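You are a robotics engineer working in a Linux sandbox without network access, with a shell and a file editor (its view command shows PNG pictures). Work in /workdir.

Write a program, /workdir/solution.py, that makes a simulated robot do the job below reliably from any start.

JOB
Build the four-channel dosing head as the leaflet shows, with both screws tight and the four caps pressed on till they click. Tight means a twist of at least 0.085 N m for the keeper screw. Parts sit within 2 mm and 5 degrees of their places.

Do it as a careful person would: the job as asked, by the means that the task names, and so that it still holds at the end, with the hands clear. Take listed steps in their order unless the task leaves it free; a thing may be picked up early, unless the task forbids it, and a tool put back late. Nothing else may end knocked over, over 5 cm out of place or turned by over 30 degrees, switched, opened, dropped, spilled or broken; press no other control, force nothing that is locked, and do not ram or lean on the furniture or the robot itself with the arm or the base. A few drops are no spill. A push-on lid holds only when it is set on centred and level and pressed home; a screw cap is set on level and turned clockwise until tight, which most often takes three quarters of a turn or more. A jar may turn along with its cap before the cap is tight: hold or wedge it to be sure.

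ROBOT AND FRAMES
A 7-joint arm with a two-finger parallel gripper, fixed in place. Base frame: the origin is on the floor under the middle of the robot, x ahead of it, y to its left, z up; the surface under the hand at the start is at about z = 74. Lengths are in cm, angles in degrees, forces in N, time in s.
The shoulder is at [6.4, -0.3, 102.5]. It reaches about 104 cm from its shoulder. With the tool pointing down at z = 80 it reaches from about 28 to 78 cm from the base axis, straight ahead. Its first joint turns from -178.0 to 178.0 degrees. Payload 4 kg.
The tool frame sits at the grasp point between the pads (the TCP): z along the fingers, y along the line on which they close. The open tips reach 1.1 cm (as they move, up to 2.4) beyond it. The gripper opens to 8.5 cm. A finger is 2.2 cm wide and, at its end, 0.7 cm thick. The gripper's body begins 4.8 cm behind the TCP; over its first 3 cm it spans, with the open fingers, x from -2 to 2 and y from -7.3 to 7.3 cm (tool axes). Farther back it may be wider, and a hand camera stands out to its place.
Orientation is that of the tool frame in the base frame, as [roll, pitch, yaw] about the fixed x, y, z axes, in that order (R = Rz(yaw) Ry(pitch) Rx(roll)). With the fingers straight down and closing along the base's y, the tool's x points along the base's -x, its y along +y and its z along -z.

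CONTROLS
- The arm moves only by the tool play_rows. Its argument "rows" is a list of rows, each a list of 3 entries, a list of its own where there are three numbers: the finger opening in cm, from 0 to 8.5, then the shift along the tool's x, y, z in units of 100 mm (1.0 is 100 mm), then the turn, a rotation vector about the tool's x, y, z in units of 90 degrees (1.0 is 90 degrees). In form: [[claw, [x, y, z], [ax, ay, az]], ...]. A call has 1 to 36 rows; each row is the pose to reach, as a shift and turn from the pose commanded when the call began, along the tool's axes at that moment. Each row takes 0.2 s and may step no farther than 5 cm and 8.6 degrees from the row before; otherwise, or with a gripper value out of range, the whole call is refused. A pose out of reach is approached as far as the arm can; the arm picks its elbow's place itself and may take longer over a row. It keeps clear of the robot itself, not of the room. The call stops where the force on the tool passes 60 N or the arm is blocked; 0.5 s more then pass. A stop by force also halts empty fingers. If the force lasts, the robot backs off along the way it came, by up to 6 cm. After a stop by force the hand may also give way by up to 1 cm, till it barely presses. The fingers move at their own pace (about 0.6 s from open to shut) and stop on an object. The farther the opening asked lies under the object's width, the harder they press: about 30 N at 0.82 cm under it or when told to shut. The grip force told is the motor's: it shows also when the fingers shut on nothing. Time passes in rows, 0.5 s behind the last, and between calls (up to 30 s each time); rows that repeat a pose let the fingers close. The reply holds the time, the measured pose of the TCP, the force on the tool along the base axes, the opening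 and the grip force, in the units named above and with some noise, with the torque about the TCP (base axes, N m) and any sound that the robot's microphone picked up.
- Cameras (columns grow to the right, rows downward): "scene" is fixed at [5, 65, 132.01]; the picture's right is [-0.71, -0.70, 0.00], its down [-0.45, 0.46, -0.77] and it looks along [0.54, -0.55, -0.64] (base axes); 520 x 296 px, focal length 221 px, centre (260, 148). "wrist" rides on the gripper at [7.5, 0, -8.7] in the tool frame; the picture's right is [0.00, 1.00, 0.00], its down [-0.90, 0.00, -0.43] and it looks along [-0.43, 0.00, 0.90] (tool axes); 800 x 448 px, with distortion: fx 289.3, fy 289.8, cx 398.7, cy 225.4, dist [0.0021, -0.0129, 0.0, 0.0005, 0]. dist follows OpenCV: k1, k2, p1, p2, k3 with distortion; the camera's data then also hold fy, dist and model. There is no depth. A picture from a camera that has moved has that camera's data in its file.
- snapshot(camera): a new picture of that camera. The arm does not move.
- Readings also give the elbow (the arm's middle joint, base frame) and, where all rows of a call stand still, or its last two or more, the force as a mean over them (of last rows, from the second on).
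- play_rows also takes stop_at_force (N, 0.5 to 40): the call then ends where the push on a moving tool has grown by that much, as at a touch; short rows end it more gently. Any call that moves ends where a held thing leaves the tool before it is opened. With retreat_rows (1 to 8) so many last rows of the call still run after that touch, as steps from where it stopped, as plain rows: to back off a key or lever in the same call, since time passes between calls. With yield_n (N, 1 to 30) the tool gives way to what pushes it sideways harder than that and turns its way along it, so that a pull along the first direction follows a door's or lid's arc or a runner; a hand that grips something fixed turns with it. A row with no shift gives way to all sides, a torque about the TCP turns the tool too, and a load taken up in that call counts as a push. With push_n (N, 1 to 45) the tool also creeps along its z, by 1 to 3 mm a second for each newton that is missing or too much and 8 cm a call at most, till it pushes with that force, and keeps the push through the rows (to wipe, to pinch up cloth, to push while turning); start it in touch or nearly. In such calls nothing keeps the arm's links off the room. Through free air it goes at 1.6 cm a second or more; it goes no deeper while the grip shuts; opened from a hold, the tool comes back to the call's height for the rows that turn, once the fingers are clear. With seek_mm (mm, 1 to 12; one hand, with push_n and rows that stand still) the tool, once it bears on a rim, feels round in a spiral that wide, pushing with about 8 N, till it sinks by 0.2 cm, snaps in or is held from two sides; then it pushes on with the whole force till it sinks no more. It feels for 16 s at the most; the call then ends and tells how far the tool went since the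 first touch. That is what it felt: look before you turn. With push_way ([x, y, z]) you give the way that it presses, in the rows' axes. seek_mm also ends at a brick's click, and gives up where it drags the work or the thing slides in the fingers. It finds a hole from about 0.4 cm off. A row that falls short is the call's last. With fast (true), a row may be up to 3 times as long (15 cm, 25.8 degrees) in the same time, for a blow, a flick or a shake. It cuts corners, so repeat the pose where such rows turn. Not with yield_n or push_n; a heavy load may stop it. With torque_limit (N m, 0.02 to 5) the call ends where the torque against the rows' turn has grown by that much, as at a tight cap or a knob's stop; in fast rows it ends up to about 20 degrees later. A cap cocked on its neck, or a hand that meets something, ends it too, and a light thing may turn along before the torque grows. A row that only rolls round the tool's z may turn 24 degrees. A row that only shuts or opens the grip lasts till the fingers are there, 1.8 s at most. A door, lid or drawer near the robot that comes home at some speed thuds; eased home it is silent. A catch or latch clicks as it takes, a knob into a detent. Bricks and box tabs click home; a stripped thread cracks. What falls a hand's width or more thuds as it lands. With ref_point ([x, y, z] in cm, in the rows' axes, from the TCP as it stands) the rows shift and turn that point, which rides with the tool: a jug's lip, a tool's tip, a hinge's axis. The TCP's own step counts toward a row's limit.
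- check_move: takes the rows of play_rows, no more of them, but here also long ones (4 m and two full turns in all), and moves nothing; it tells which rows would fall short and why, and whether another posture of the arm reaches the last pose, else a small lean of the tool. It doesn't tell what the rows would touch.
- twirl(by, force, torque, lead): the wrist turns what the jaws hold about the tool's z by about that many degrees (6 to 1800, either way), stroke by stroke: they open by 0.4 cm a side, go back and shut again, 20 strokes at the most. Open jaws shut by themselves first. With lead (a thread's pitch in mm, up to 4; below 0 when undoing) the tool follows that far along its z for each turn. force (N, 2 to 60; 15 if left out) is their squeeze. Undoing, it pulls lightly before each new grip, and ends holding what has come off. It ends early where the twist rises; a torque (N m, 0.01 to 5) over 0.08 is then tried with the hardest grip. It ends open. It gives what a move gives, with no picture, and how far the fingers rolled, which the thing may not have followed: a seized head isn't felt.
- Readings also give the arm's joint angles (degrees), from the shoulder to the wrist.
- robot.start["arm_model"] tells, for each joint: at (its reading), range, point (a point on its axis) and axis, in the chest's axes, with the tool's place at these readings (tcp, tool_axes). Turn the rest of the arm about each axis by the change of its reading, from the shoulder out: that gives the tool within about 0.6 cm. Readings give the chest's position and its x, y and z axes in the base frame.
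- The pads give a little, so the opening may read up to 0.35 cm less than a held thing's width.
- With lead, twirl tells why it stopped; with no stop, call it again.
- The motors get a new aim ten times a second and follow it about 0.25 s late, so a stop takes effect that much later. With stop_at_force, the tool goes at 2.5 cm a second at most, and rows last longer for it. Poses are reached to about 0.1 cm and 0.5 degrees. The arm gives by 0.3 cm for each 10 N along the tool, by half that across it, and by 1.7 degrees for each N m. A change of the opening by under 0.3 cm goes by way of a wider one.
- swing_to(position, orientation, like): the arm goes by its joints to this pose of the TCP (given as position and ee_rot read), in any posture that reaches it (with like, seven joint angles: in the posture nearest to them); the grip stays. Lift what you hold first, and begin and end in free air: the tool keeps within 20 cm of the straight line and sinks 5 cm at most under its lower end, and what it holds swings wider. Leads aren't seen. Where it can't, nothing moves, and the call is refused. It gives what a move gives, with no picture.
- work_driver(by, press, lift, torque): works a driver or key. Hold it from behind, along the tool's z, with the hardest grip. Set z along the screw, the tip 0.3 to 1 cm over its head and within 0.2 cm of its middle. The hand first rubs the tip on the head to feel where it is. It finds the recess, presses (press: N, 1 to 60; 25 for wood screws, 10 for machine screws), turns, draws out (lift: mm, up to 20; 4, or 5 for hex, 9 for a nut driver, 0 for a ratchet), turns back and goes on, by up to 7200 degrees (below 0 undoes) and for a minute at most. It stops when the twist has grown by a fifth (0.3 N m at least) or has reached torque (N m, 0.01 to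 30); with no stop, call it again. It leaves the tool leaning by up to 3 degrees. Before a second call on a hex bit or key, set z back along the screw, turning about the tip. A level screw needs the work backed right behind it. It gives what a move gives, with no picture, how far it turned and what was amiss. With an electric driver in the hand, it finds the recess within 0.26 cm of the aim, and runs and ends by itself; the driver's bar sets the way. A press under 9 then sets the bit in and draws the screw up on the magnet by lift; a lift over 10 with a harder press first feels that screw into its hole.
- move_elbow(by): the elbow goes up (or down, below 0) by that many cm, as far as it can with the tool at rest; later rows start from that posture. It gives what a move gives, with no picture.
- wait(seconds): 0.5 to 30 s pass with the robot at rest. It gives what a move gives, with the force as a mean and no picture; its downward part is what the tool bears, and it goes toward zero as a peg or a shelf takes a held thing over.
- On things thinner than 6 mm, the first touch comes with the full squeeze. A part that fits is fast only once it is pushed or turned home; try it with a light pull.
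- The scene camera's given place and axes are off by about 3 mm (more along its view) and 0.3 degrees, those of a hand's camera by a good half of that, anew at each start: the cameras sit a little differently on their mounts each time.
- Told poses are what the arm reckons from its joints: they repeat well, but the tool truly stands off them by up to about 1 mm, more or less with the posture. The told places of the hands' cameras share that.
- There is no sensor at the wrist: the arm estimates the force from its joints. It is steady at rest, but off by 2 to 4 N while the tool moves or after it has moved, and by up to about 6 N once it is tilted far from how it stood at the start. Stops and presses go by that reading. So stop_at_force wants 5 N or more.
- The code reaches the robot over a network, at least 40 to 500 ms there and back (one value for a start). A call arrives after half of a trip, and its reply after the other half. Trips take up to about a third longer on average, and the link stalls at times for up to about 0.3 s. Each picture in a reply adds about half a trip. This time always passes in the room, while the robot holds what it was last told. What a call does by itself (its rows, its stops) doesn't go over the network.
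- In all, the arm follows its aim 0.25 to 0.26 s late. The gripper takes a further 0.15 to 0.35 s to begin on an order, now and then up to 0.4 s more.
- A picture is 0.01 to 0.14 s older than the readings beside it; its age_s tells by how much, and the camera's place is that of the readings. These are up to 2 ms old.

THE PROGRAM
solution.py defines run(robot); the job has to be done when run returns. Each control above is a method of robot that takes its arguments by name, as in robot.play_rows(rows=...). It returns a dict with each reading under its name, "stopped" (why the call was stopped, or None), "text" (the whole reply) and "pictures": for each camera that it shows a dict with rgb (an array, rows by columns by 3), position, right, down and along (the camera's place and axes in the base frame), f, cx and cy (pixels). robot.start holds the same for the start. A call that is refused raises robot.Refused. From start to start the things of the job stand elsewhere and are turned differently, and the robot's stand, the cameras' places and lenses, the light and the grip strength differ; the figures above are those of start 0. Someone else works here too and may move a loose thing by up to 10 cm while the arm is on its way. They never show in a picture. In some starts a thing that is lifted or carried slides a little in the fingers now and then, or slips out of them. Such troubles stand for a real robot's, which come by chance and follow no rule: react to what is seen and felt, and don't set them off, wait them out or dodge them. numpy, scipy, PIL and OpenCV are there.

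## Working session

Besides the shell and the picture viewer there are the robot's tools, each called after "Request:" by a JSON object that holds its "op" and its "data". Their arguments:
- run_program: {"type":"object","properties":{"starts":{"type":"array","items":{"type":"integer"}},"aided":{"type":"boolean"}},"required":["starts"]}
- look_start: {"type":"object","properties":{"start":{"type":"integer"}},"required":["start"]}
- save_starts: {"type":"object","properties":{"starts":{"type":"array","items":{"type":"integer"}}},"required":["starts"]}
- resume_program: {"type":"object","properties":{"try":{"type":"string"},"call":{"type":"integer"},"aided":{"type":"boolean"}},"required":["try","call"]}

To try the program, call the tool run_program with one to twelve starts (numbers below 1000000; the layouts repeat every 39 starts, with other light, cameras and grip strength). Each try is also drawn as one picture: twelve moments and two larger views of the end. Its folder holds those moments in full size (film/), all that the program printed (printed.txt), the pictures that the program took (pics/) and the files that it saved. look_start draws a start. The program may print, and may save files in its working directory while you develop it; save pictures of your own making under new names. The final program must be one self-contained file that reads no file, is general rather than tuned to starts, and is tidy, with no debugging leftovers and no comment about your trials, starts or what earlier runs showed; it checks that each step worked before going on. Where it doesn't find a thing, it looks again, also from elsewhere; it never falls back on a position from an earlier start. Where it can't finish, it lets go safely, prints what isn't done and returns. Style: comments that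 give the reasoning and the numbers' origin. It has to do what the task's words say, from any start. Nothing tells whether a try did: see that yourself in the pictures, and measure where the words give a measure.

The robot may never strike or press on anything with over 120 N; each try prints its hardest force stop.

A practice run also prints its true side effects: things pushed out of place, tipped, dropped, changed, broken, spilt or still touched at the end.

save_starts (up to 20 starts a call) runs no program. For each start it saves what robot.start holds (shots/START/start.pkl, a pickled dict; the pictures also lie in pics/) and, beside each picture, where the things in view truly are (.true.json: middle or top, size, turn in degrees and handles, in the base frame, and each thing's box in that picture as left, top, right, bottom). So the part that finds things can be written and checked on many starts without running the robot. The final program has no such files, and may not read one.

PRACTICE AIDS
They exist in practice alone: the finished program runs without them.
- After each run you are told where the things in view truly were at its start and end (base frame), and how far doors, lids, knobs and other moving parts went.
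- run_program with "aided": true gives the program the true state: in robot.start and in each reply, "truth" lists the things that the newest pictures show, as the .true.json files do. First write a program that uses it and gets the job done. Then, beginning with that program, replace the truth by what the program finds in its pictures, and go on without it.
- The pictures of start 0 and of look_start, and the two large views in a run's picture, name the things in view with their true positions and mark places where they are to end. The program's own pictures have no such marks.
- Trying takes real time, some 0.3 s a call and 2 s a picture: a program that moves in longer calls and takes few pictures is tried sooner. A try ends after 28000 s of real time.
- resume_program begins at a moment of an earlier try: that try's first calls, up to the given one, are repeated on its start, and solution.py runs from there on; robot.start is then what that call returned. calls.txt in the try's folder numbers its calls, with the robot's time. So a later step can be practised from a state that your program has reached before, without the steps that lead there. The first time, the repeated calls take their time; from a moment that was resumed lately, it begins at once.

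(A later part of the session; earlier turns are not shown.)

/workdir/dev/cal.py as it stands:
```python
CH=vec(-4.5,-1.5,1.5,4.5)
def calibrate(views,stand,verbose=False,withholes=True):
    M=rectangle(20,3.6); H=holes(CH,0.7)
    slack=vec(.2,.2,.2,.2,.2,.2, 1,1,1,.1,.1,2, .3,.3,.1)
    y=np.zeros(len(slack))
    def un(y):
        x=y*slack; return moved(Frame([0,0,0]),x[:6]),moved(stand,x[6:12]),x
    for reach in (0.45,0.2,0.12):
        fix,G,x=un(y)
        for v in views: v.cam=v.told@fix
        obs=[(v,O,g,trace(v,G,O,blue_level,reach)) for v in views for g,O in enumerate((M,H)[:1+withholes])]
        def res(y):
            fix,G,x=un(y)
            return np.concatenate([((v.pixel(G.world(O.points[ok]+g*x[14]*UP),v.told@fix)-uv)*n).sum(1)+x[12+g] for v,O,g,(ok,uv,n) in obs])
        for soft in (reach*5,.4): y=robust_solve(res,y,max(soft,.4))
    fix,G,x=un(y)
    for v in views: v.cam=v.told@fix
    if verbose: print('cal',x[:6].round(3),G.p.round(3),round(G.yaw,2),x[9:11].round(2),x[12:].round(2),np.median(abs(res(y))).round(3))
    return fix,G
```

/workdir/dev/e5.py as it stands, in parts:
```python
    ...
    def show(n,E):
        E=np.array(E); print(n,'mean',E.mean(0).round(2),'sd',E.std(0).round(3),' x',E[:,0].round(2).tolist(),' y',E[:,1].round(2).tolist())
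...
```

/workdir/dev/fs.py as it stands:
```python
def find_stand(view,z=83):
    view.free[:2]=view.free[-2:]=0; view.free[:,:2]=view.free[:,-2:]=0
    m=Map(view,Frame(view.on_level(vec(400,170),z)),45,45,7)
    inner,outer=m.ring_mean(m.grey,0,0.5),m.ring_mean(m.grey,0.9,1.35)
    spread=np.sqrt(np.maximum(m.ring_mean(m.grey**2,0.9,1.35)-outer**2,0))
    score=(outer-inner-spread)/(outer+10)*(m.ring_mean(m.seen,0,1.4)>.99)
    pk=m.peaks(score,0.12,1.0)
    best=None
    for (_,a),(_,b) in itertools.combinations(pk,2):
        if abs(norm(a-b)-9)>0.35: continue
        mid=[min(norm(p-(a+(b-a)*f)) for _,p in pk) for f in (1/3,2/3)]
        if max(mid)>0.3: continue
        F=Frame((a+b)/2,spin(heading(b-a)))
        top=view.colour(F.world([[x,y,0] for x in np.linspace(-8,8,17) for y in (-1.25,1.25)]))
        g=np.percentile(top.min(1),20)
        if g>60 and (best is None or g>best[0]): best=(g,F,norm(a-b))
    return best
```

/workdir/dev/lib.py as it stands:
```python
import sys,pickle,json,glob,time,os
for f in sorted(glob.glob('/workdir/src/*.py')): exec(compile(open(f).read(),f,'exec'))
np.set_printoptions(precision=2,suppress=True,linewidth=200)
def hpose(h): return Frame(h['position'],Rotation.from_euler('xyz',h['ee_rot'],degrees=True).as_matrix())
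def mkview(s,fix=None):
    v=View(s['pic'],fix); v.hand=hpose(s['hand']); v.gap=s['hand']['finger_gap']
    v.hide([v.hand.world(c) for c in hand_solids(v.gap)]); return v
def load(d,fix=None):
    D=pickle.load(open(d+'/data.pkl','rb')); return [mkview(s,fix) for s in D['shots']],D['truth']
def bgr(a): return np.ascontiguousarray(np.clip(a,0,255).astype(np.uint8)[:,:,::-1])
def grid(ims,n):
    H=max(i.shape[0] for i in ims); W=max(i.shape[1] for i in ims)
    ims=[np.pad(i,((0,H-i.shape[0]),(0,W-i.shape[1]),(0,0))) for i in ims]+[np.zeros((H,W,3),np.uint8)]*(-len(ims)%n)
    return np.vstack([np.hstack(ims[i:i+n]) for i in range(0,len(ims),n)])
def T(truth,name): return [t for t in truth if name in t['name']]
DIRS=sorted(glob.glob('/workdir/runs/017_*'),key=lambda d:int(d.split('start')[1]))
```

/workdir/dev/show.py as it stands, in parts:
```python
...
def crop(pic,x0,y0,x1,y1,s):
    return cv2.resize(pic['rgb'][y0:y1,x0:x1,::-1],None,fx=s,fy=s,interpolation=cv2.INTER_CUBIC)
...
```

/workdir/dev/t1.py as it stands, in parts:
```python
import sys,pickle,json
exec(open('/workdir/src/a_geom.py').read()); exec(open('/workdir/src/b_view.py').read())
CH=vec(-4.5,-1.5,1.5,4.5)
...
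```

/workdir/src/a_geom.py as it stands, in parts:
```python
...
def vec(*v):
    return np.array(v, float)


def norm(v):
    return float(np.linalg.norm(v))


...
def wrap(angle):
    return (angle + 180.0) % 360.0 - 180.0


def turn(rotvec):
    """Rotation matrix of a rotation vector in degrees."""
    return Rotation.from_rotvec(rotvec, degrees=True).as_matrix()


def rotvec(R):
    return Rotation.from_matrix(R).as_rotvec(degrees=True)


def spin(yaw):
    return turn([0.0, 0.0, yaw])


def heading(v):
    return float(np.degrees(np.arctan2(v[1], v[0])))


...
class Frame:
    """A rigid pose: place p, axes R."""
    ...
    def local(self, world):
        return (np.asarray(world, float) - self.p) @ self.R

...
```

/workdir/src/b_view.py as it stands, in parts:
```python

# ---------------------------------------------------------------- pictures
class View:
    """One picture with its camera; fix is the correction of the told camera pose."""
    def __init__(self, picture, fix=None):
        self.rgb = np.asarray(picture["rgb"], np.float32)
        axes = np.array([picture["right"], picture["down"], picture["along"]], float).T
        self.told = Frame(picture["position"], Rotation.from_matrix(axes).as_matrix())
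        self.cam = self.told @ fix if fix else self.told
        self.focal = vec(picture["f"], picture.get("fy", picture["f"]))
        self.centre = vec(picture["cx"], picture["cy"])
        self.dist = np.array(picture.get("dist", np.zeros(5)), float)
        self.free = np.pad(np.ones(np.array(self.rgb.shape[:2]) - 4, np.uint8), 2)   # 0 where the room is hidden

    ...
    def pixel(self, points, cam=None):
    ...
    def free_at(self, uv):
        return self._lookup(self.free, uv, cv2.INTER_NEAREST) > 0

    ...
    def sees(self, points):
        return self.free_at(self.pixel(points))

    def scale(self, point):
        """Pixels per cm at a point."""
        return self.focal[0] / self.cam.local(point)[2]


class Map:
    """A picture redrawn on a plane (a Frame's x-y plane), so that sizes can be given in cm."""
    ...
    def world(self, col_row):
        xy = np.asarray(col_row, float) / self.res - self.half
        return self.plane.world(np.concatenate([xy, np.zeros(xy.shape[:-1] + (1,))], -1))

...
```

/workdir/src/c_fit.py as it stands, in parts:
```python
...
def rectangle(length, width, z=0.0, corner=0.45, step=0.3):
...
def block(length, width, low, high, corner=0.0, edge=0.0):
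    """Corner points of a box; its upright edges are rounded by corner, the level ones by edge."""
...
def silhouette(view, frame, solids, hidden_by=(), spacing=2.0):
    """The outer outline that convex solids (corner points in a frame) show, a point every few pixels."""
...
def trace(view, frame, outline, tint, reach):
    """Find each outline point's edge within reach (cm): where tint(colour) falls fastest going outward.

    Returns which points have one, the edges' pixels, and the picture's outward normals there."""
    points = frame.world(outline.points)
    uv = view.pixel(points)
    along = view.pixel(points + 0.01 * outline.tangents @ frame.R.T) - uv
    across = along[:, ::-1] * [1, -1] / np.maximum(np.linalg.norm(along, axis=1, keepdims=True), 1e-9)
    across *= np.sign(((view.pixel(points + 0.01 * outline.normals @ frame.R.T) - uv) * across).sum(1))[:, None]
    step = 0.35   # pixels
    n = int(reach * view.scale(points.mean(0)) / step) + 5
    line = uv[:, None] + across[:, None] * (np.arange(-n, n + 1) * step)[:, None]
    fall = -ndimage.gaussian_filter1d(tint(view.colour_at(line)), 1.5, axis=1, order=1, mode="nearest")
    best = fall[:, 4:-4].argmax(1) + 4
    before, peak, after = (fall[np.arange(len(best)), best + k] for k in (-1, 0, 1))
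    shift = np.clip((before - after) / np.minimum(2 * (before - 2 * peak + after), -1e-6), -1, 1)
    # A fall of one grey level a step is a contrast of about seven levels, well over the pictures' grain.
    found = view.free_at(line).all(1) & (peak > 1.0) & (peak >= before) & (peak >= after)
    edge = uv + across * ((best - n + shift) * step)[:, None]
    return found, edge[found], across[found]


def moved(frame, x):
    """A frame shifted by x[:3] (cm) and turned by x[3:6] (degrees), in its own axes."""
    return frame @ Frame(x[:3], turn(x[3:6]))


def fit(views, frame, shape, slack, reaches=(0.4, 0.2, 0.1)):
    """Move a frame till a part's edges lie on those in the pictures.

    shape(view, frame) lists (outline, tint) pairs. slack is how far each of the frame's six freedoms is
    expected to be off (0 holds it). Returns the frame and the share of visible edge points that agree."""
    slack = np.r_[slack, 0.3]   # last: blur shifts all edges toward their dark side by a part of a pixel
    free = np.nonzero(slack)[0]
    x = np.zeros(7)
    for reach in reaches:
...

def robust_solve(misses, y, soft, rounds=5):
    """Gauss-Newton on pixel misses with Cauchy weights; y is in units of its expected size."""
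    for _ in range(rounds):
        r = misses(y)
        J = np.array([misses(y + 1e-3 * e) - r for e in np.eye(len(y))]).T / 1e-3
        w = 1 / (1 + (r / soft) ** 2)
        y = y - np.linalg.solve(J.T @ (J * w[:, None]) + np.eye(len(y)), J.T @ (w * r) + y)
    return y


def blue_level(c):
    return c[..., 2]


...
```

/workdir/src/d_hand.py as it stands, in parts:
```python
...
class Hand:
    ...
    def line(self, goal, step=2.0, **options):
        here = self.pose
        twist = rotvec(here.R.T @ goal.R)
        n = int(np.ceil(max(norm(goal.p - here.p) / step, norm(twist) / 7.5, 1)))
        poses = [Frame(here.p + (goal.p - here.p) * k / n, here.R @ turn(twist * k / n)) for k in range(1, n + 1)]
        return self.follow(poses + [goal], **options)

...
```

View /workdir/v/a.png

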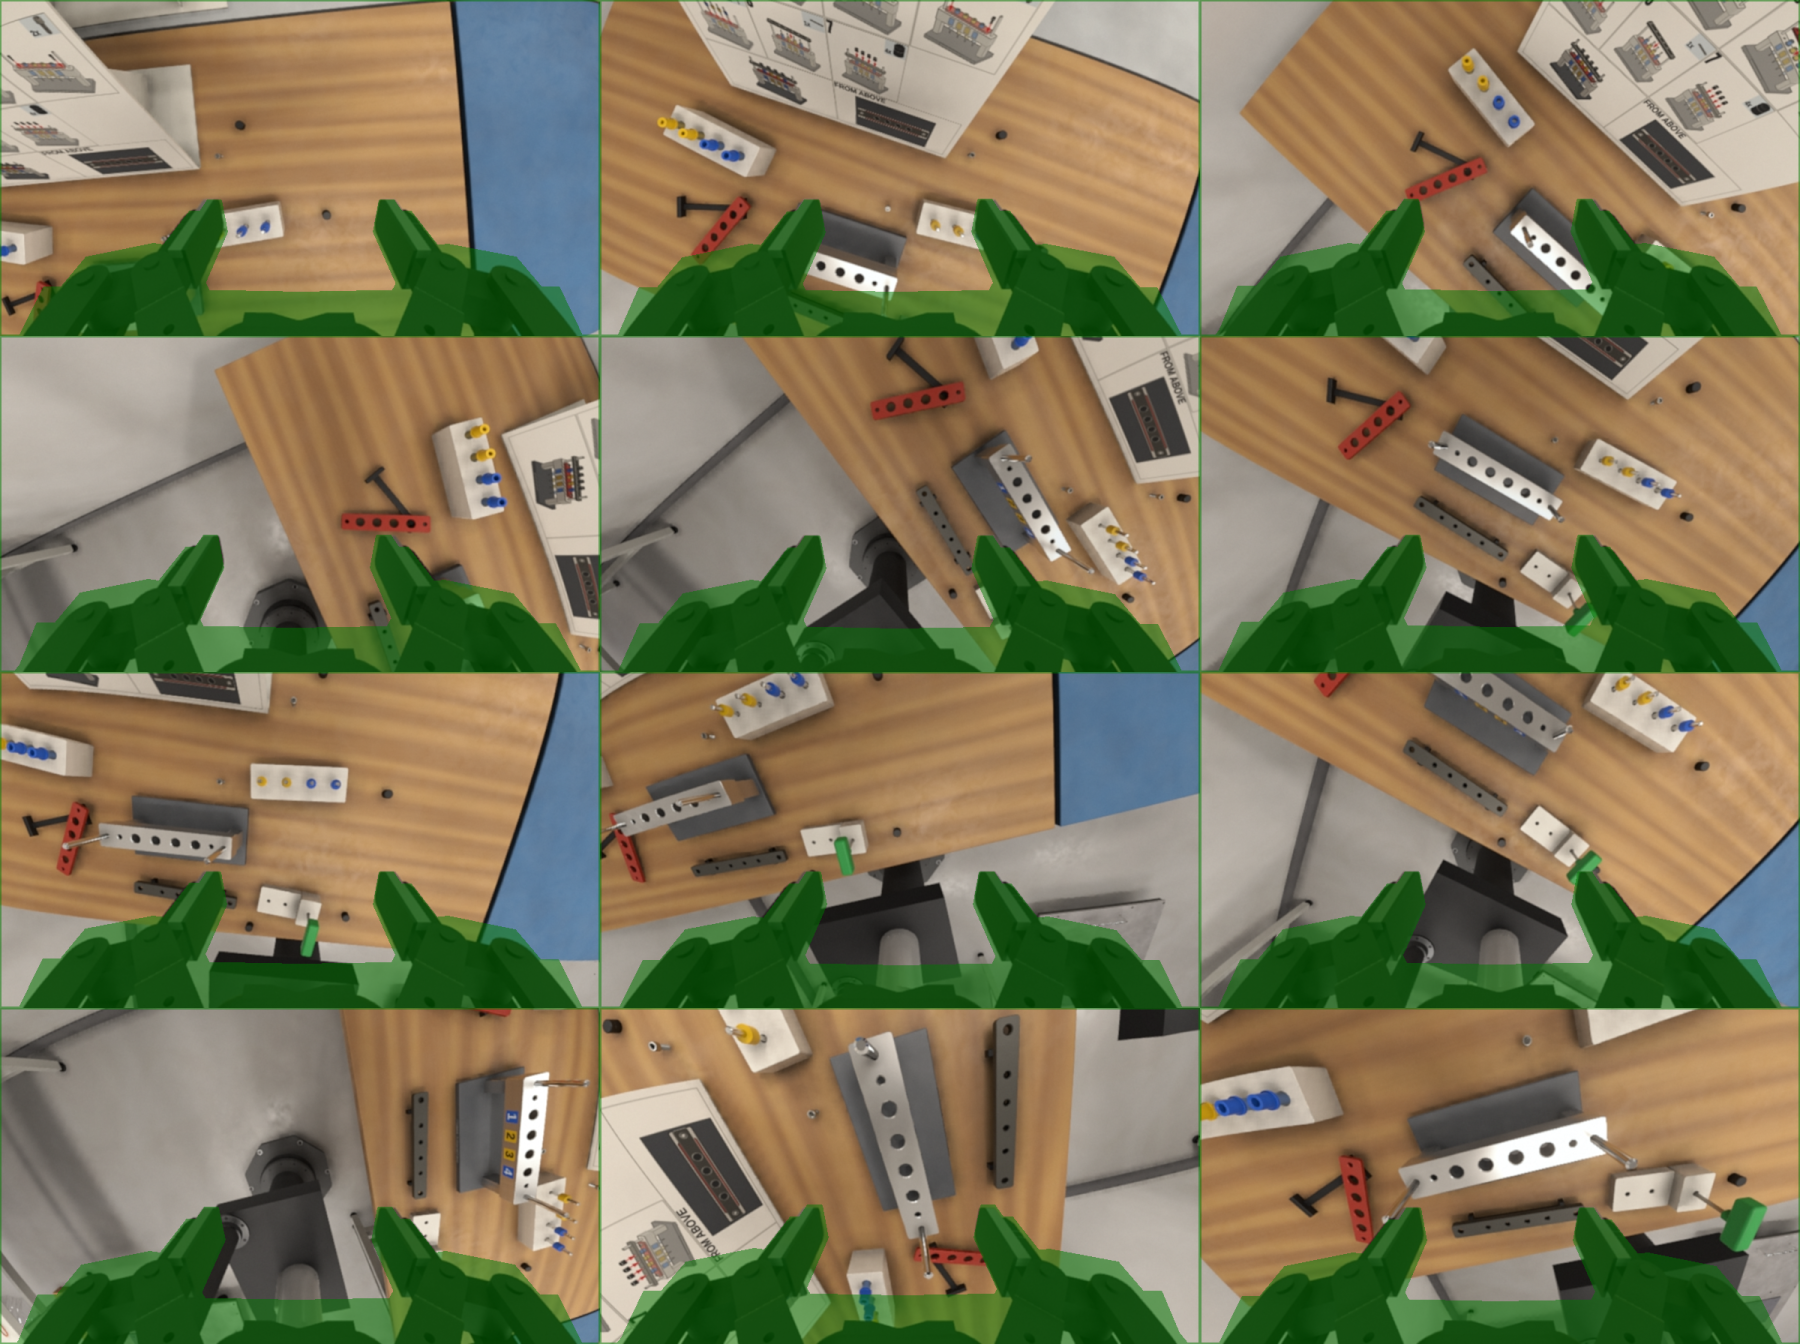

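```bash
cd /workdir; cat > /tmp/a.py <<'E'
exec(open('dev/lib.py').read())
import collections
P=collections.defaultdict(list)
sets=[]
for d in DIRS: sets.append(pickle.load(open(d+'/data.pkl','rb'))['truth'])
for s in range(39):
    tt={}
    for c in ('scene','wrist'):
        j=json.load(open(f'shots/{s}/pics/000_{c}.true.json'))
        for t in (j if isinstance(j,list) else j['things']): tt[(t['name'],tuple(t['centre']))]=t
    sets.append(list(tt.values()))
for tr in sets:
    st=T(tr,'head stand')
    if not st: continue
    S=Frame(st[0]['centre'],spin(st[0]['yaw']))
    for t in tr: P[t['name']].append(S.local(t['centre'])[:2])
for k,v in P.items(): v=np.array(v); print(k,len(v),v.min(0),v.max(0))
for d in DIRS:
    V,tr=load(d); out=[]
    for v in V[2:16:3]:
        c=v.rgb[v.free>0]; w=c[(c[:,0]>c[:,1]*1.12)&(c[:,1]>c[:,2]*1.15)&(c[:,0]<c[:,1]*1.7)]
        out.append(np.median(w,0).astype(int).tolist())
    print(d[-8:],out,len(T(tr,'cap')),len(T(tr,'keeper screw')))
E
python /tmp/a.py
```

```text
wide syringe barrel 44 [-25.81   6.4 ] [-8.7  13.93]
wide plunger 44 [15.84  6.  ] [34.51 14.  ]
narrow syringe barrel 44 [-33.3    6.29] [-16.26  14.92]
narrow plunger 41 [8.34 5.94] [26.94 14.7 ]
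keeper plate 22 [-39.24 -13.  ] [-14.    15.41]
drive bar 22 [-10.82 -15.34] [  8.  -10.1]
retaining cap 76 [-11.03 -20.08] [39.4 28.8]
keeper screw 39 [-18.67 -18.03] [39.32 23.6 ]
head stand 22 [0. 0.] [0. 0.]
plate rest 31 [-26.2  -15.34] [ 8.  -0.8]
green hex driver 12 [ 14.35 -13.5 ] [30.6  10.96]
screw holder 12 [ 10.32 -12.9 ] [26.6  10.75]
barrel holder 13 [-27.4   6.5] [-18.67  12.45]
plunger holder 9 [15.5  6.5] [27.7 14.1]
leaflet 10 [-10.5   27.58] [ 7.2 33.3]
7_start1 [[170, 126, 81], [154, 113, 72], [186, 139, 90], [173, 128, 83], [188, 141, 94]] 4 2
7_start2 [[145, 109, 75], [131, 97, 68], [149, 112, 79], [140, 106, 74], [140, 106, 75]] 4 2
7_start3 [[158, 117, 75], [143, 103, 68], [155, 115, 76], [161, 120, 81], [146, 109, 72]] 4 2
7_start5 [[169, 136, 92], [156, 124, 84], [170, 136, 90], [149, 120, 81], [146, 117, 78]] 4 2
7_start9 [[172, 140, 102], [155, 123, 88], [165, 132, 92], [156, 125, 92], [145, 116, 83]] 4 2
_start11 [[193, 155, 111], [153, 121, 83], [181, 145, 97], [162, 130, 90], [166, 133, 91]] 4 2
_start14 [[170, 138, 92], [149, 118, 80], [169, 138, 96], [161, 131, 90], [164, 134, 94]] 4 2
_start17 [[144, 115, 84], [150, 118, 85], [159, 127, 92], [136, 107, 77], [145, 115, 82]] 4 2
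_start20 [[171, 130, 88], [156, 116, 76], [167, 127, 84], [160, 120, 80], [145, 110, 75]] 4 2
_start23 [[170, 129, 90], [140, 104, 72], [164, 124, 88], [164, 124, 88], [151, 114, 81]] 4 2
_start28 [[170, 134, 99], [140, 107, 77], [167, 130, 92], [145, 114, 83], [155, 122, 88]] 4 2
_start33 [[176, 140, 105], [163, 126, 93], [170, 134, 98], [165, 130, 97], [152, 119, 88]] 4 2
```

```bash
cd /workdir; cat > /tmp/a.py <<'E'
exec(open('dev/lib.py').read())
import collections
R=collections.defaultdict(list); tiles=collections.defaultdict(list)
for d in DIRS:
    V,tr=load(d)
    for k,v in enumerate(V[2:12]):
        c=v.rgb[v.free>0]; w=np.median(c[(c[:,0]>c[:,1]*1.12)&(c[:,1]>c[:,2]*1.15)&(c[:,0]<c[:,1]*1.7)],0)
        v.rgb*=vec(170,132,90)/w
        for t in tr:
            n=t['name']; p=np.array(t['centre'],float)
            if n in('retaining cap','keeper screw') and v.sees(p[None])[0]:
                u=v.pixel(p).round().astype(int)
                if 16<u[0]<784 and 16<u[1]<430: tiles[n].append(cv2.resize(bgr(v.rgb[u[1]-14:u[1]+15,u[0]-14:u[0]+15]),None,fx=3,fy=3,interpolation=cv2.INTER_CUBIC))
rng=np.random.default_rng(0)
a=[tiles['keeper screw'][i] for i in rng.permutation(len(tiles['keeper screw']))[:108]]+[tiles['retaining cap'][i] for i in rng.permutation(len(tiles['retaining cap']))[:54]]
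cv2.imwrite('v/a.png',grid(a,18))
E
python /tmp/a.py
```

```text
(no output)
```

View /workdir/v/a.png

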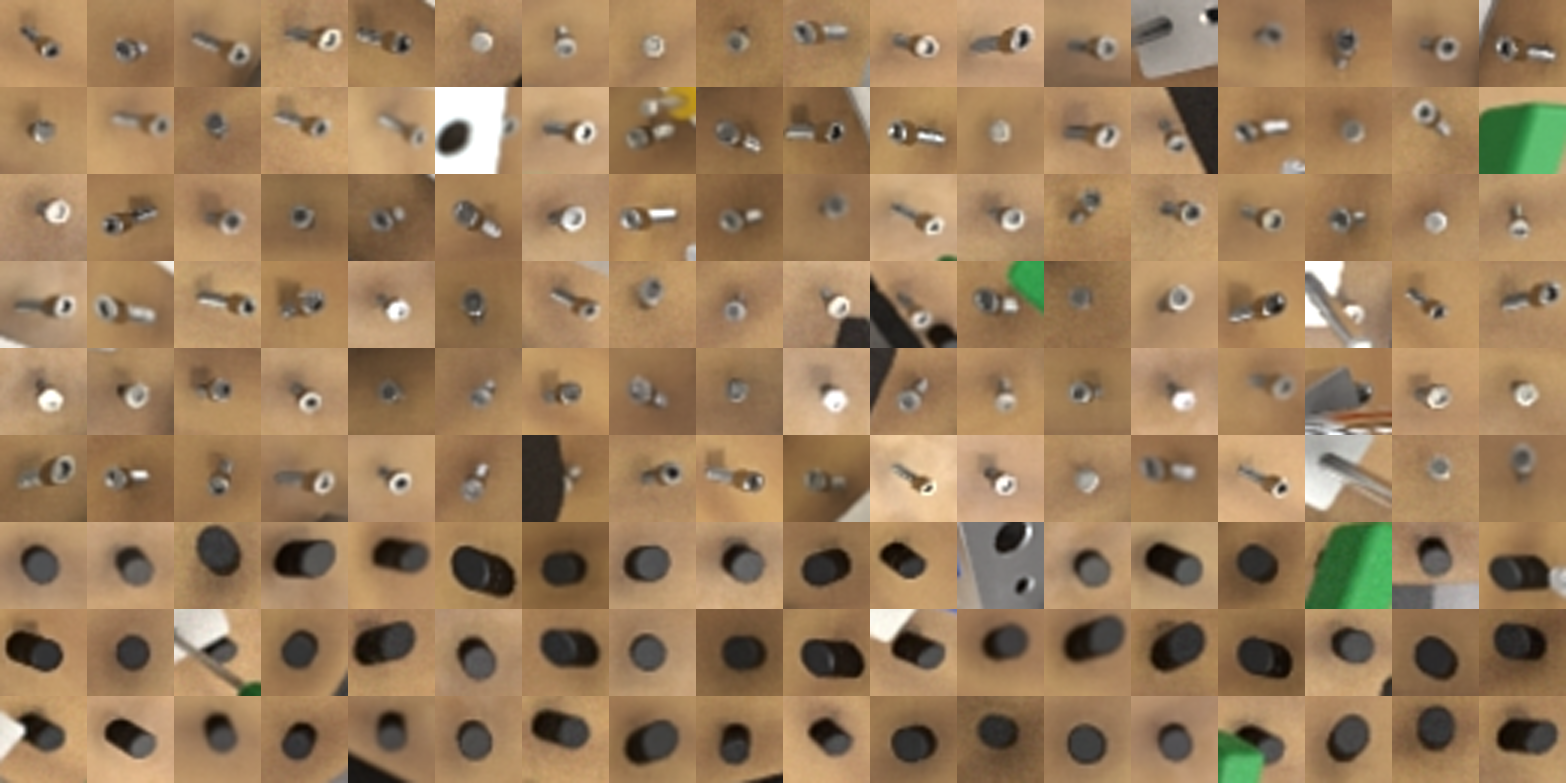

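```bash
cd /workdir; cat > /tmp/a.py <<'E'
exec(open('dev/lib.py').read())
exec(open('dev/fs.py').read()); exec(open('dev/cal.py').read())
C={}
for d in DIRS:
    V,tr=load(d); st=T(tr,'head stand')[0]
    F=max([f for f in (find_stand(v) for v in V[:2]) if f],key=lambda f:f[0])[1]
    if F.R[:,1]@F.p<0: F=F@Frame([0,0,0],spin(180))
    F.p[2]=83.2
    F,q=fit(V[12:16],F,lambda v,f:[(rectangle(20,3.6),blue_level)],[.5,.5,0,0,0,3],(.8,.4))
    use=V[12:16]+[v for v in V[2:12] if v.sees(F.world([[-9,0,0],[0,0,0],[9,0,0]])).all()]
    fix,G=calibrate(use,F,False); C[d]=(fix.p,fix.R,G.p,G.R)
    print(d[-8:],len(use),fix.p,rotvec(fix.R),G.p-st['centre'],round(G.yaw-st['yaw'],2))
    if d in DIRS[:3]:
      res=[]
      for L in (20.8,21,21.2):
        for W in (10.8,11,11.2):
          f,q=fit(use[:4],G,lambda v,f:[(silhouette(v,f,[block(L,W,-9.2,-8.2,.2)],[block(20,3.6,-9,0)]),lambda c:c[...,2]-c[...,0])],[.3,.5,0,0,0,0],(.6,.3,.15)); res.append((round(q,2),L,W,G.local(f.p).round(2).tolist()))
      print(sorted(res)[::-1][:3])
pickle.dump(C,open('v/cal.pkl','wb'))
ims=[]
for v in use[:4]:
    m=Map(v,G@Frame([0,0,-8.2]),13,8,30); im=bgr(m.rgb)
    for x in (-10.5,10.5): im[::4,int((x+13)*30)]=(0,255,0)
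    for y in (-5.5,5.5): im[int((y+8)*30),::4]=(0,255,0)
    ims.append(im[::-1])
cv2.imwrite('v/a.png',grid(ims,2))
E
python /tmp/a.py
```

```text
7_start1 9 [-0.1   0.1  -0.52] [ 0.16  0.1  -0.07] [-0.09  0.08  1.58] 0.02
[(0.52, 21.2, 10.8, [-0.01, -0.0, 0.0]), (0.5, 21.2, 11, [0.01, 0.01, 0.0]), (0.5, 21, 11, [-0.01, 0.03, 0.0])]
7_start2 10 [-0.07  0.1  -0.01] [ 0.06 -0.01  0.18] [-0.03 -0.05  1.5 ] 0.03
[(0.53, 21, 10.8, [-0.01, 0.02, -0.0]), (0.52, 21.2, 10.8, [-0.03, 0.02, -0.0]), (0.52, 21, 11, [0.01, 0.03, -0.0])]
7_start3 10 [ 0.04  0.05 -0.17] [-0.11  0.01 -0.05] [-0.09  0.02  1.5 ] -0.03
[(0.51, 21, 10.8, [-0.0, -0.0, 0.0]), (0.49, 21.2, 10.8, [-0.06, 0.0, -0.0]), (0.46, 20.8, 10.8, [0.1, -0.0, 0.0])]
7_start5 9 [-0.02  0.4  -0.25] [0.07 0.11 0.03] [0.06 0.07 1.44] 0.05
7_start9 9 [-0.06  0.08  0.01] [ 0.04  0.07 -0.02] [-0.04  0.06  1.36] 0.01
_start11 10 [-0.02  0.07 -0.05] [0.17 0.02 0.07] [-0.12 -0.09  1.49] 0.1
_start14 8 [-0.15  0.04  0.07] [-0.05  0.03 -0.17] [-0.12 -0.02  1.31] -0.05
_start17 10 [ 0.07 -0.1  -0.51] [-0.02  0.08  0.22] [ 0.05 -0.06  1.33] -0.05
_start20 9 [ 0.07  0.24 -0.04] [-0.1  -0.12  0.11] [ 0.14 -0.    1.53] -0.05
_start23 9 [-0.08  0.15  0.19] [ 0.22  0.26 -0.12] [-0.1  -0.01  1.4 ] -0.06
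_start28 10 [ 0.14  0.14 -0.06] [-0.01 -0.07 -0.1 ] [0.01 0.1  1.52] 0.09
_start33 10 [-0.01  0.33  0.1 ] [-0.11 -0.01 -0.01] [-0.09 -0.1   1.5 ] -0.01
```

View /workdir/v/a.png

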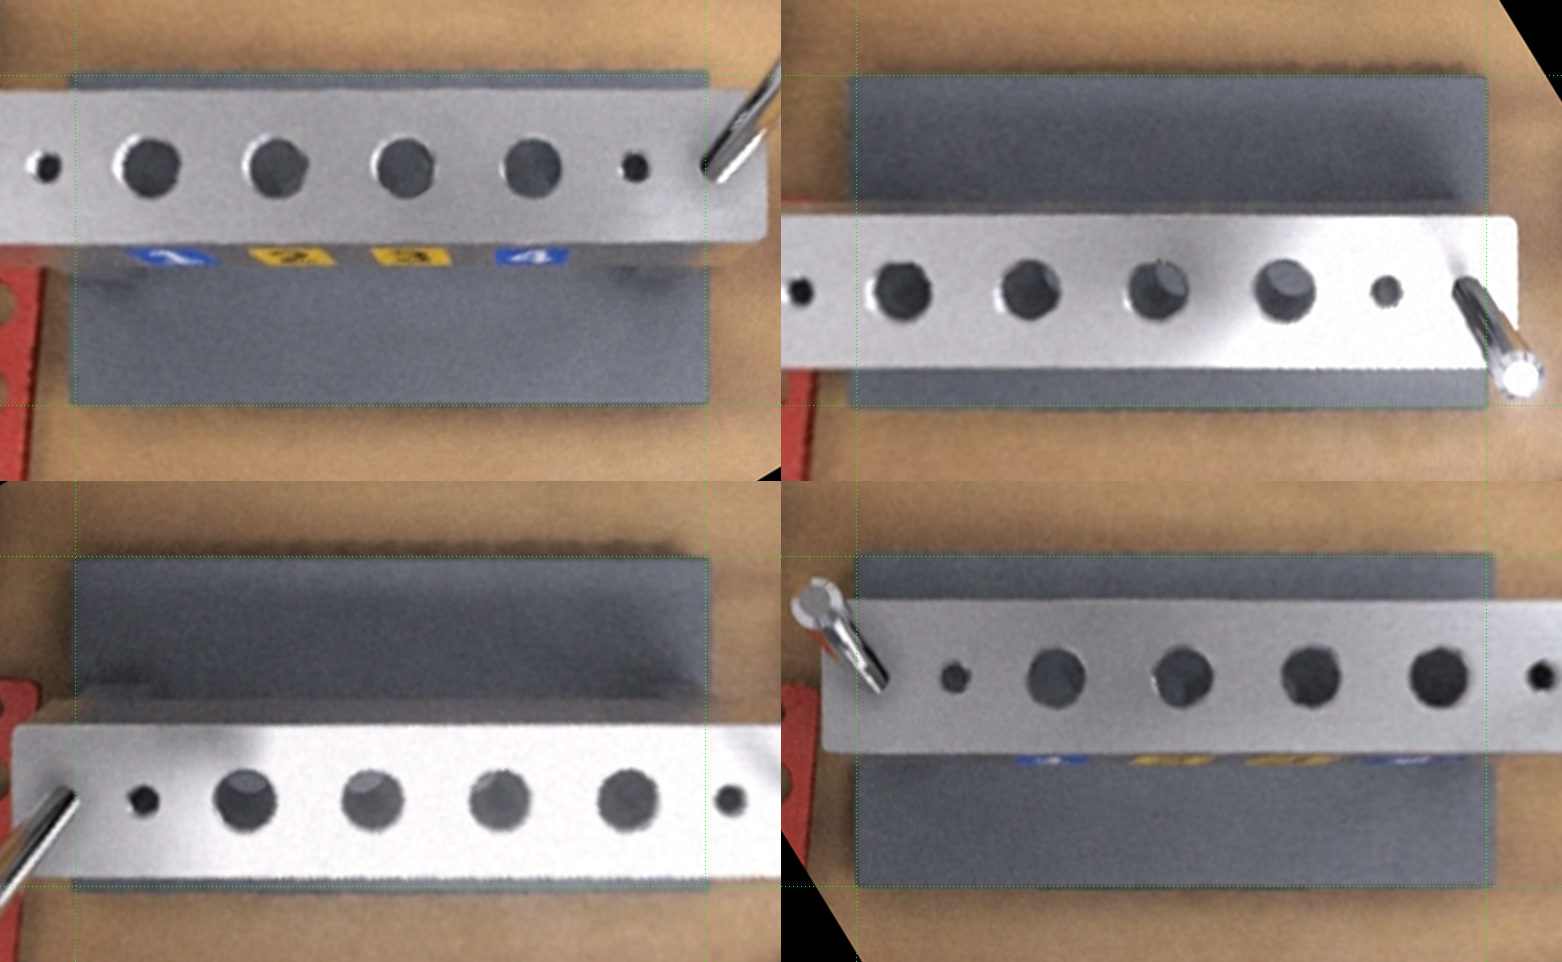

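```bash
cd /workdir; ls runs/009_start0/*.pkl runs/010_start0/*.pkl runs/012_start0/*.pkl | xargs -n1 basename | tr '\n' ' '; cat > /tmp/a.py <<'E'
import sys,glob; sys.path.insert(0,'dev')
from show import *
fs=sorted(glob.glob('runs/009_start0/*held*.pkl'))[:1]+sorted(glob.glob('runs/009_start0/*over*.pkl'))[1:3]+['runs/015_start0/'+n+'.pkl' for n in ('pl_held0','pl_heldw2','pl_over1','pl_over3','cap_held0','cap_over1')]+['runs/012_start0/'+n+'.pkl' for n in ('screw_held0','screw_over0','screw_over1')]
cv2.imwrite('v/a.png',np.vstack([np.hstack([crop(L(f),365,195,435,345,4) for f in fs[i:i+6]]) for i in (0,6)]))
E
python /tmp/a.py
```

```text
b0_done.pkl b0_held.pkl b0_look.pkl b0_over.pkl b1_done.pkl b1_held.pkl b1_look.pkl b1_over.pkl b2_done.pkl b2_held.pkl b2_look.pkl b2_over.pkl b3_done.pkl b3_held.pkl b3_look.pkl b3_over.pkl cal0.pkl cal1.pkl cal2.pkl cal3.pkl cal4.pkl cal5.pkl cal6.pkl plate_done.pkl plate_held.pkl plate_look.pkl plate_over.pkl screw_done.pkl screw_held.pkl screw_in.pkl screw_look.pkl screw_over.pkl screw_pre.pkl screw_done0.pkl screw_done1.pkl screw_held0.pkl screw_held1.pkl screw_in0.pkl screw_in1.pkl screw_look0.pkl screw_look1.pkl screw_over0.pkl screw_over1.pkl 
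```

View /workdir/v/a.png

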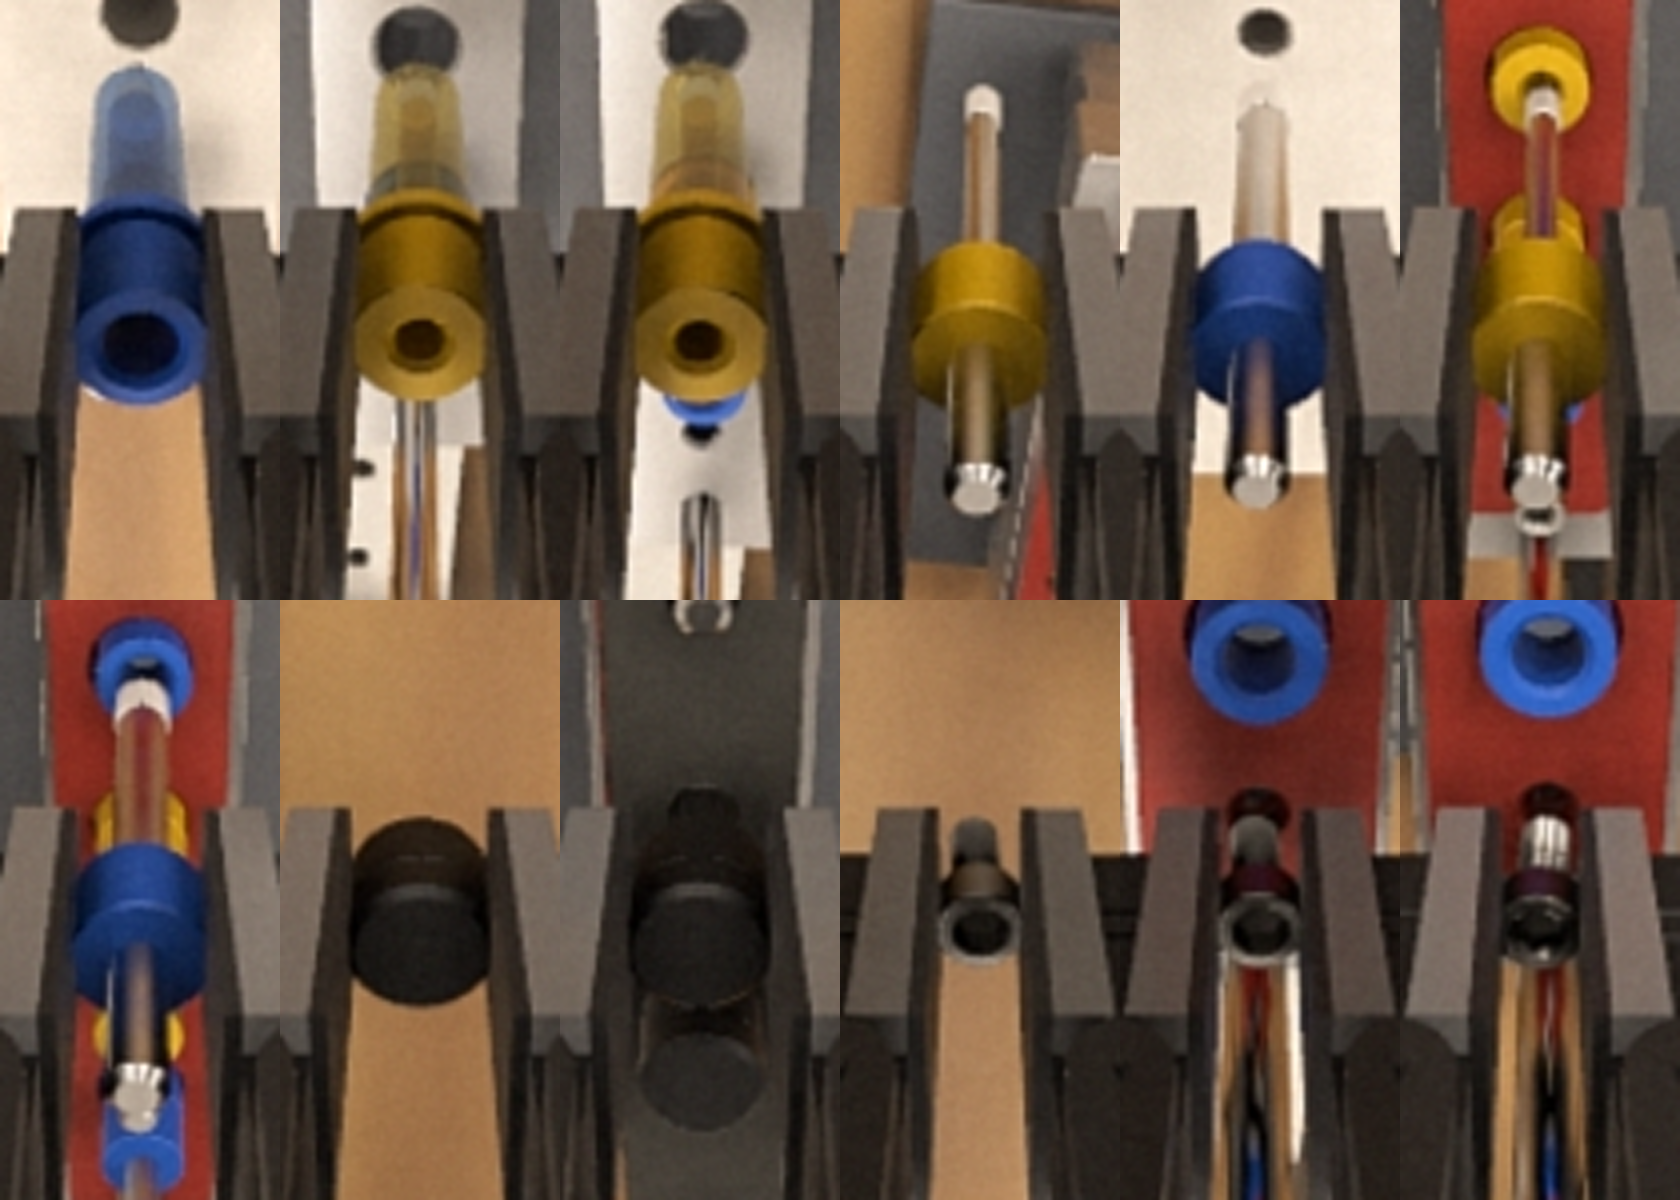

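```bash
cd /workdir; cat > /tmp/a.py <<'E'
exec(open('dev/lib.py').read())
import collections
mx=collections.defaultdict(list); pl=[]
for s in range(39):
    tt={}
    for c in ('scene','wrist'):
        j=json.load(open(f'shots/{s}/pics/000_{c}.true.json'))
        for t in (j if isinstance(j,list) else j['things']): tt[(t['name'],tuple(t['centre']))]=t
    if os.path.exists(f'runs/017_start{s}'):
        for t in pickle.load(open(f'runs/017_start{s}/data.pkl','rb'))['truth']: tt[(t['name'],tuple(t['centre']))]=t
    for t in tt.values():
        p=np.array(t['centre'])-[6,0,0]; mx[t['name']].append((round(norm(p[:2])),s))
        if t['name']=='keeper plate': pl.append((s,round(norm(p[:2])),round(wrap(2*(t['yaw']-heading(p)))/2),t['tilt'],t['foot_top_z']))
for k,v in mx.items(): v=sorted(v); print(k,len(v),v[:2],v[-4:])
print(pl)
E
python /tmp/a.py
```

```text
wide syringe barrel 74 [(49, 33), (50, 33)] [(73, 20), (73, 35), (73, 38), (74, 1)]
wide plunger 75 [(54, 20), (54, 20)] [(75, 9), (75, 24), (76, 9), (78, 24)]
narrow syringe barrel 78 [(51, 33), (52, 33)] [(77, 8), (77, 16), (78, 1), (79, 20)]
narrow plunger 72 [(52, 23), (54, 20)] [(71, 35), (72, 9), (72, 24), (73, 9)]
keeper plate 39 [(34, 37), (35, 21)] [(64, 38), (66, 19), (72, 22), (77, 27)]
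drive bar 39 [(30, 23), (31, 21)] [(45, 35), (46, 9), (48, 16), (48, 38)]
retaining cap 138 [(24, 3), (24, 23)] [(76, 4), (76, 7), (81, 13), (82, 36)]
keeper screw 63 [(31, 6), (31, 23)] [(77, 36), (78, 27), (79, 34), (83, 5)]
head stand 20 [(43, 14), (43, 23)] [(55, 1), (55, 34), (55, 38), (59, 9)]
green hex driver 22 [(29, 20), (43, 8)] [(59, 13), (62, 9), (62, 17), (63, 24)]
plate rest 40 [(30, 23), (31, 28)] [(57, 9), (58, 18), (62, 1), (66, 20)]
screw holder 15 [(30, 20), (42, 23)] [(55, 30), (55, 36), (60, 9), (61, 17)]
barrel holder 13 [(50, 33), (54, 14)] [(69, 5), (69, 18), (72, 9), (75, 20)]
plunger holder 9 [(54, 20), (57, 23)] [(61, 2), (65, 11), (67, 33), (71, 5)]
leaflet 10 [(71, 14), (75, 23)] [(80, 17), (81, 20), (87, 5), (87, 9)]
[(0, 44, 68, 0, [74.0, 74.6]), (1, 56, -49, 2, [74.0, 75.2]), (2, 46, 66, 0, [74.0, 74.6]), (3, 42, -77, 8, [74.0, 76.4]), (4, 46, 30, 0, [74.0, 74.6]), (5, 49, -18, 5, [74.0, 76.1]), (6, 43, 46, 3, [74.0, 75.2]), (7, 52, 30, 7, [74.0, 76.1]), (8, 52, 34, 0, [74.0, 74.6]), (9, 60, 8, 0, [75.2, 75.8]), (10, 51, 39, 0, [74.0, 74.6]), (11, 50, -21, 8, [74.0, 76.1]), (12, 41, -60, 0, [74.0, 74.6]), (13, 59, -62, 2, [74.0, 75.2]), (14, 42, 37, 0, [74.0, 74.6]), (15, 46, 90, 2, [74.0, 75.2]), (16, 59, 43, 7, [74.0, 76.1]), (17, 40, -59, 0, [74.0, 74.6]), (18, 59, -46, 0, [74.0, 74.6]), (19, 66, -17, 0, [74.0, 74.6]), (20, 61, -77, 7, [74.0, 76.1]), (21, 35, 52, 0, [74.0, 74.6]), (22, 72, -35, 0, [74.0, 74.6]), (23, 50, 62, 27, [74.0, 75.9]), (24, 44, 60, 0, [74.0, 74.6]), (25, 43, -18, 2, [74.0, 75.1]), (26, 45, -83, 0, [74.0, 74.6]), (27, 77, 63, 0, [74.0, 74.6]), (28, 36, -35, 2, [74.0, 75.2]), (29, 41, -23, 7, [74.0, 76.1]), (30, 44, -23, 2, [74.0, 75.2]), (31, 44, 65, 0, [74.0, 74.6]), (32, 49, 76, 0, [74.0, 74.6]), (33, 36, -11,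 0, [74.0, 74.6]), (34, 47, 87, 0, [74.0, 74.6]), (35, 59, 10, 13, [74.0, 76.2]), (36, 56, -23, 7, [74.0, 76.5]), (37, 34, 27, 0, [74.0, 74.6]), (38, 64, 75, 6, [74.1, 76.5])]
```

```bash
cd /workdir; python - <<'E'
s=open('src/c_fit.py').read()
a=s.index('def fit(views'); b=s.index('def robust_solve')
s=s[:a]+'''def fit(views, frame, shape, slack, reaches=(0.4, 0.2, 0.1), mount_slack=(0,) * 6):
    """Move a frame till a part's edges lie on those in the pictures.

    shape(view, frame) lists (outline, tint) pairs. slack is how far each of the frame's six freedoms is
    expected to be off (0 holds it); with mount_slack the views' cameras are corrected too.
    Returns the frame and the share of visible edge points that agree with it."""
    cams = [view.cam for view in views]
    # Blur shifts an edge toward its dark side by a part of a pixel, so each outline may swell a little.
    slack = np.r_[slack, mount_slack, [0.3] * len(shape(views[0], frame))]
    free = np.nonzero(slack)[0]
    x = np.zeros(len(slack))
    for reach in reaches:
        now = moved(frame, x)
        sets, visible = [], 0
        for view, cam in zip(views, cams):
            for k, (outline, tint) in enumerate(shape(view, now)):
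                if len(outline.rows):
                    clear, found, uv, across = trace(view, now, outline, tint, reach)
                    sets.append((view, cam, k, outline.points[found], uv, across))
                    visible += clear.sum()
        if sum(len(s[3]) for s in sets) < 8:
            return frame, 0.0

        def misses(y):
            x[free] = y * slack[free]
            pose, mount = moved(frame, x), Frame(x[6:9], turn(x[9:12]))
            return np.concatenate([((v.pixel(pose.world(p), cam @ mount) - uv) * n).sum(1) + x[12 + k]
                                   for v, cam, k, p, uv, n in sets])

        y = x[free] / slack[free]
        for soft in (reach * views[0].scale(frame.p) / 3, 0.4):
            y = robust_solve(misses, y, max(soft, 0.4))
        agree = (np.abs(misses(y)) < 0.8).sum() / visible
        for view, cam in zip(views, cams):
            view.cam = moved(cam, x[6:12])
    return moved(frame, x), float(agree)


'''+s[b:s.index('def blue_level')].rstrip()+'\n'
s=s.replace('''    Returns which points have one, the edges' pixels, and the picture's outward normals there."""''','''    Returns which points are in clear view, which have an edge, those edges' pixels and their outward normals."""''')
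s=s.replace('''    found = view.free_at(line).all(1) & (peak > 1.0) & (peak >= before) & (peak >= after)
''','''    clear = view.free_at(line[:, n - 4:n + 5]).all(1)
    found = clear & (peak > 1.0) & (peak >= before) & (peak >= after)
''')
s=s.replace('''    best = fall[:, 4:-4].argmax(1) + 4
''','''    fall *= ndimage.minimum_filter1d(view.free_at(line), 5, axis=1)
    best = fall[:, 4:-4].argmax(1) + 4
''')
s=s.replace("return found, edge[found], across[found]","return clear, found, edge[found], across[found]")
open('src/c_fit.py','w').write(s)

s=open('src/b_view.py').read()
s=s.replace('''# ---------------------------------------------------------------- pictures
''','''# ---------------------------------------------------------------- colours
WOOD = vec(170, 132, 90)   # pictures are balanced so that the bench shows this colour


def balanced(rgb):
    """Take out the colour cast and the exposure, going by the wooden bench."""
    red, green, blue = rgb[::4, ::4].reshape(-1, 3).T
    brown = (red > 1.1 * green) & (red < 1.6 * green) & (green > 1.15 * blue) & (green < 1.9 * blue) & (red > 60)
    if brown.sum() < 300:
        return rgb
    return rgb * (WOOD / np.median([red[brown], green[brown], blue[brown]], axis=1)).astype(np.float32)


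def ramp(x, zero, one):
    return np.clip((x - zero) / (one - zero), 0, 1)


def materials(rgb):
    """How far each pixel is of each material, 0 to 1. Colour ratios hold in the shade too; wood has
    log(red / green) = 0.25 and log(green / blue) = 0.38, and the limits lie between it and the paints."""
    red, green, blue = np.moveaxis(np.log(np.maximum(rgb, 0) + 8), -1, 0)
    rg, gb, warmth = red - green, green - blue, red - blue
    plain = ramp(warmth, 0.48, 0.28) * ramp(warmth, -0.5, -0.3) * ramp(np.abs(rg), 0.35, 0.25)
    return {"wood": ramp(warmth, 0.34, 0.44) * ramp(rg, 0.52, 0.42) * ramp(gb, 0.7, 0.6) * ramp(rgb[..., 0], 45, 65),
            "yellow": ramp(gb, 0.55, 0.75) * ramp(rg, 0.55, 0.45) * ramp(rg, -0.1, 0.0) * ramp(rgb[..., 0], 50, 70),
            "blue": ramp(warmth, -0.35, -0.6) * ramp(gb, 0.0, -0.15),
            "red": ramp(rg, 0.48, 0.62) * ramp(gb, 0.5, 0.35) * ramp(rgb[..., 0], 50, 70),
            "green": ramp(rg, -0.15, -0.35) * ramp(gb, 0.05, 0.2),
            "black": np.maximum(plain * ramp(rgb[..., 0], 125, 100), ramp(rgb.max(-1), 60, 45)),
            "steel": plain}


# Tints: measures of a colour that are high on a part and low beside it, for finding its edges.
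def bright(c):
    return c[..., 2]


def dull(c):
    return -c[..., 0]


def unwooden(c):
    """Steel, grey or white against wood; a ratio, so that the edges of shadows do not show."""
    return 100 * (c[..., 2] + 15) / (np.maximum(c[..., 0], 0) + 15)


def blueness(c):
    return c[..., 2] - c[..., 0]


def yellowness(c):
    return c[..., 1] - 1.45 * c[..., 2]


def redness(c):
    return c[..., 0] - 1.6 * c[..., 1]


def greenness(c):
    return c[..., 1] - c[..., 0]


# ---------------------------------------------------------------- pictures
''')
s=s.replace('''self.rgb = np.asarray(picture["rgb"], np.float32)''','''self.rgb = balanced(np.asarray(picture["rgb"], np.float32))''')
open('src/b_view.py','w').write(s)
E
cat > /tmp/a.py <<'E'
exec(open('dev/lib.py').read())
C=pickle.load(open('v/cal.pkl','rb'))
ims=[]
COL=dict(wood=(60,40,10),yellow=(255,255,0),blue=(0,80,255),red=(255,0,0),green=(0,255,0),black=(0,-160,0),steel=(160,160,160))
for d,k in ((1,3),(3,8),(5,7),(7,4),(11,8),(9,13)):
    V,tr=load(DIRS[d]); v=V[k]; m=materials(v.rgb)
    ims.append(bgr(v.rgb)[:330]); ims.append(bgr(sum(m[n][...,None]*np.array(c) for n,c in COL.items()))[:330])
cv2.imwrite('v/a.png',grid(ims,2))
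E
python /tmp/a.py
```

```text
(no output)
```

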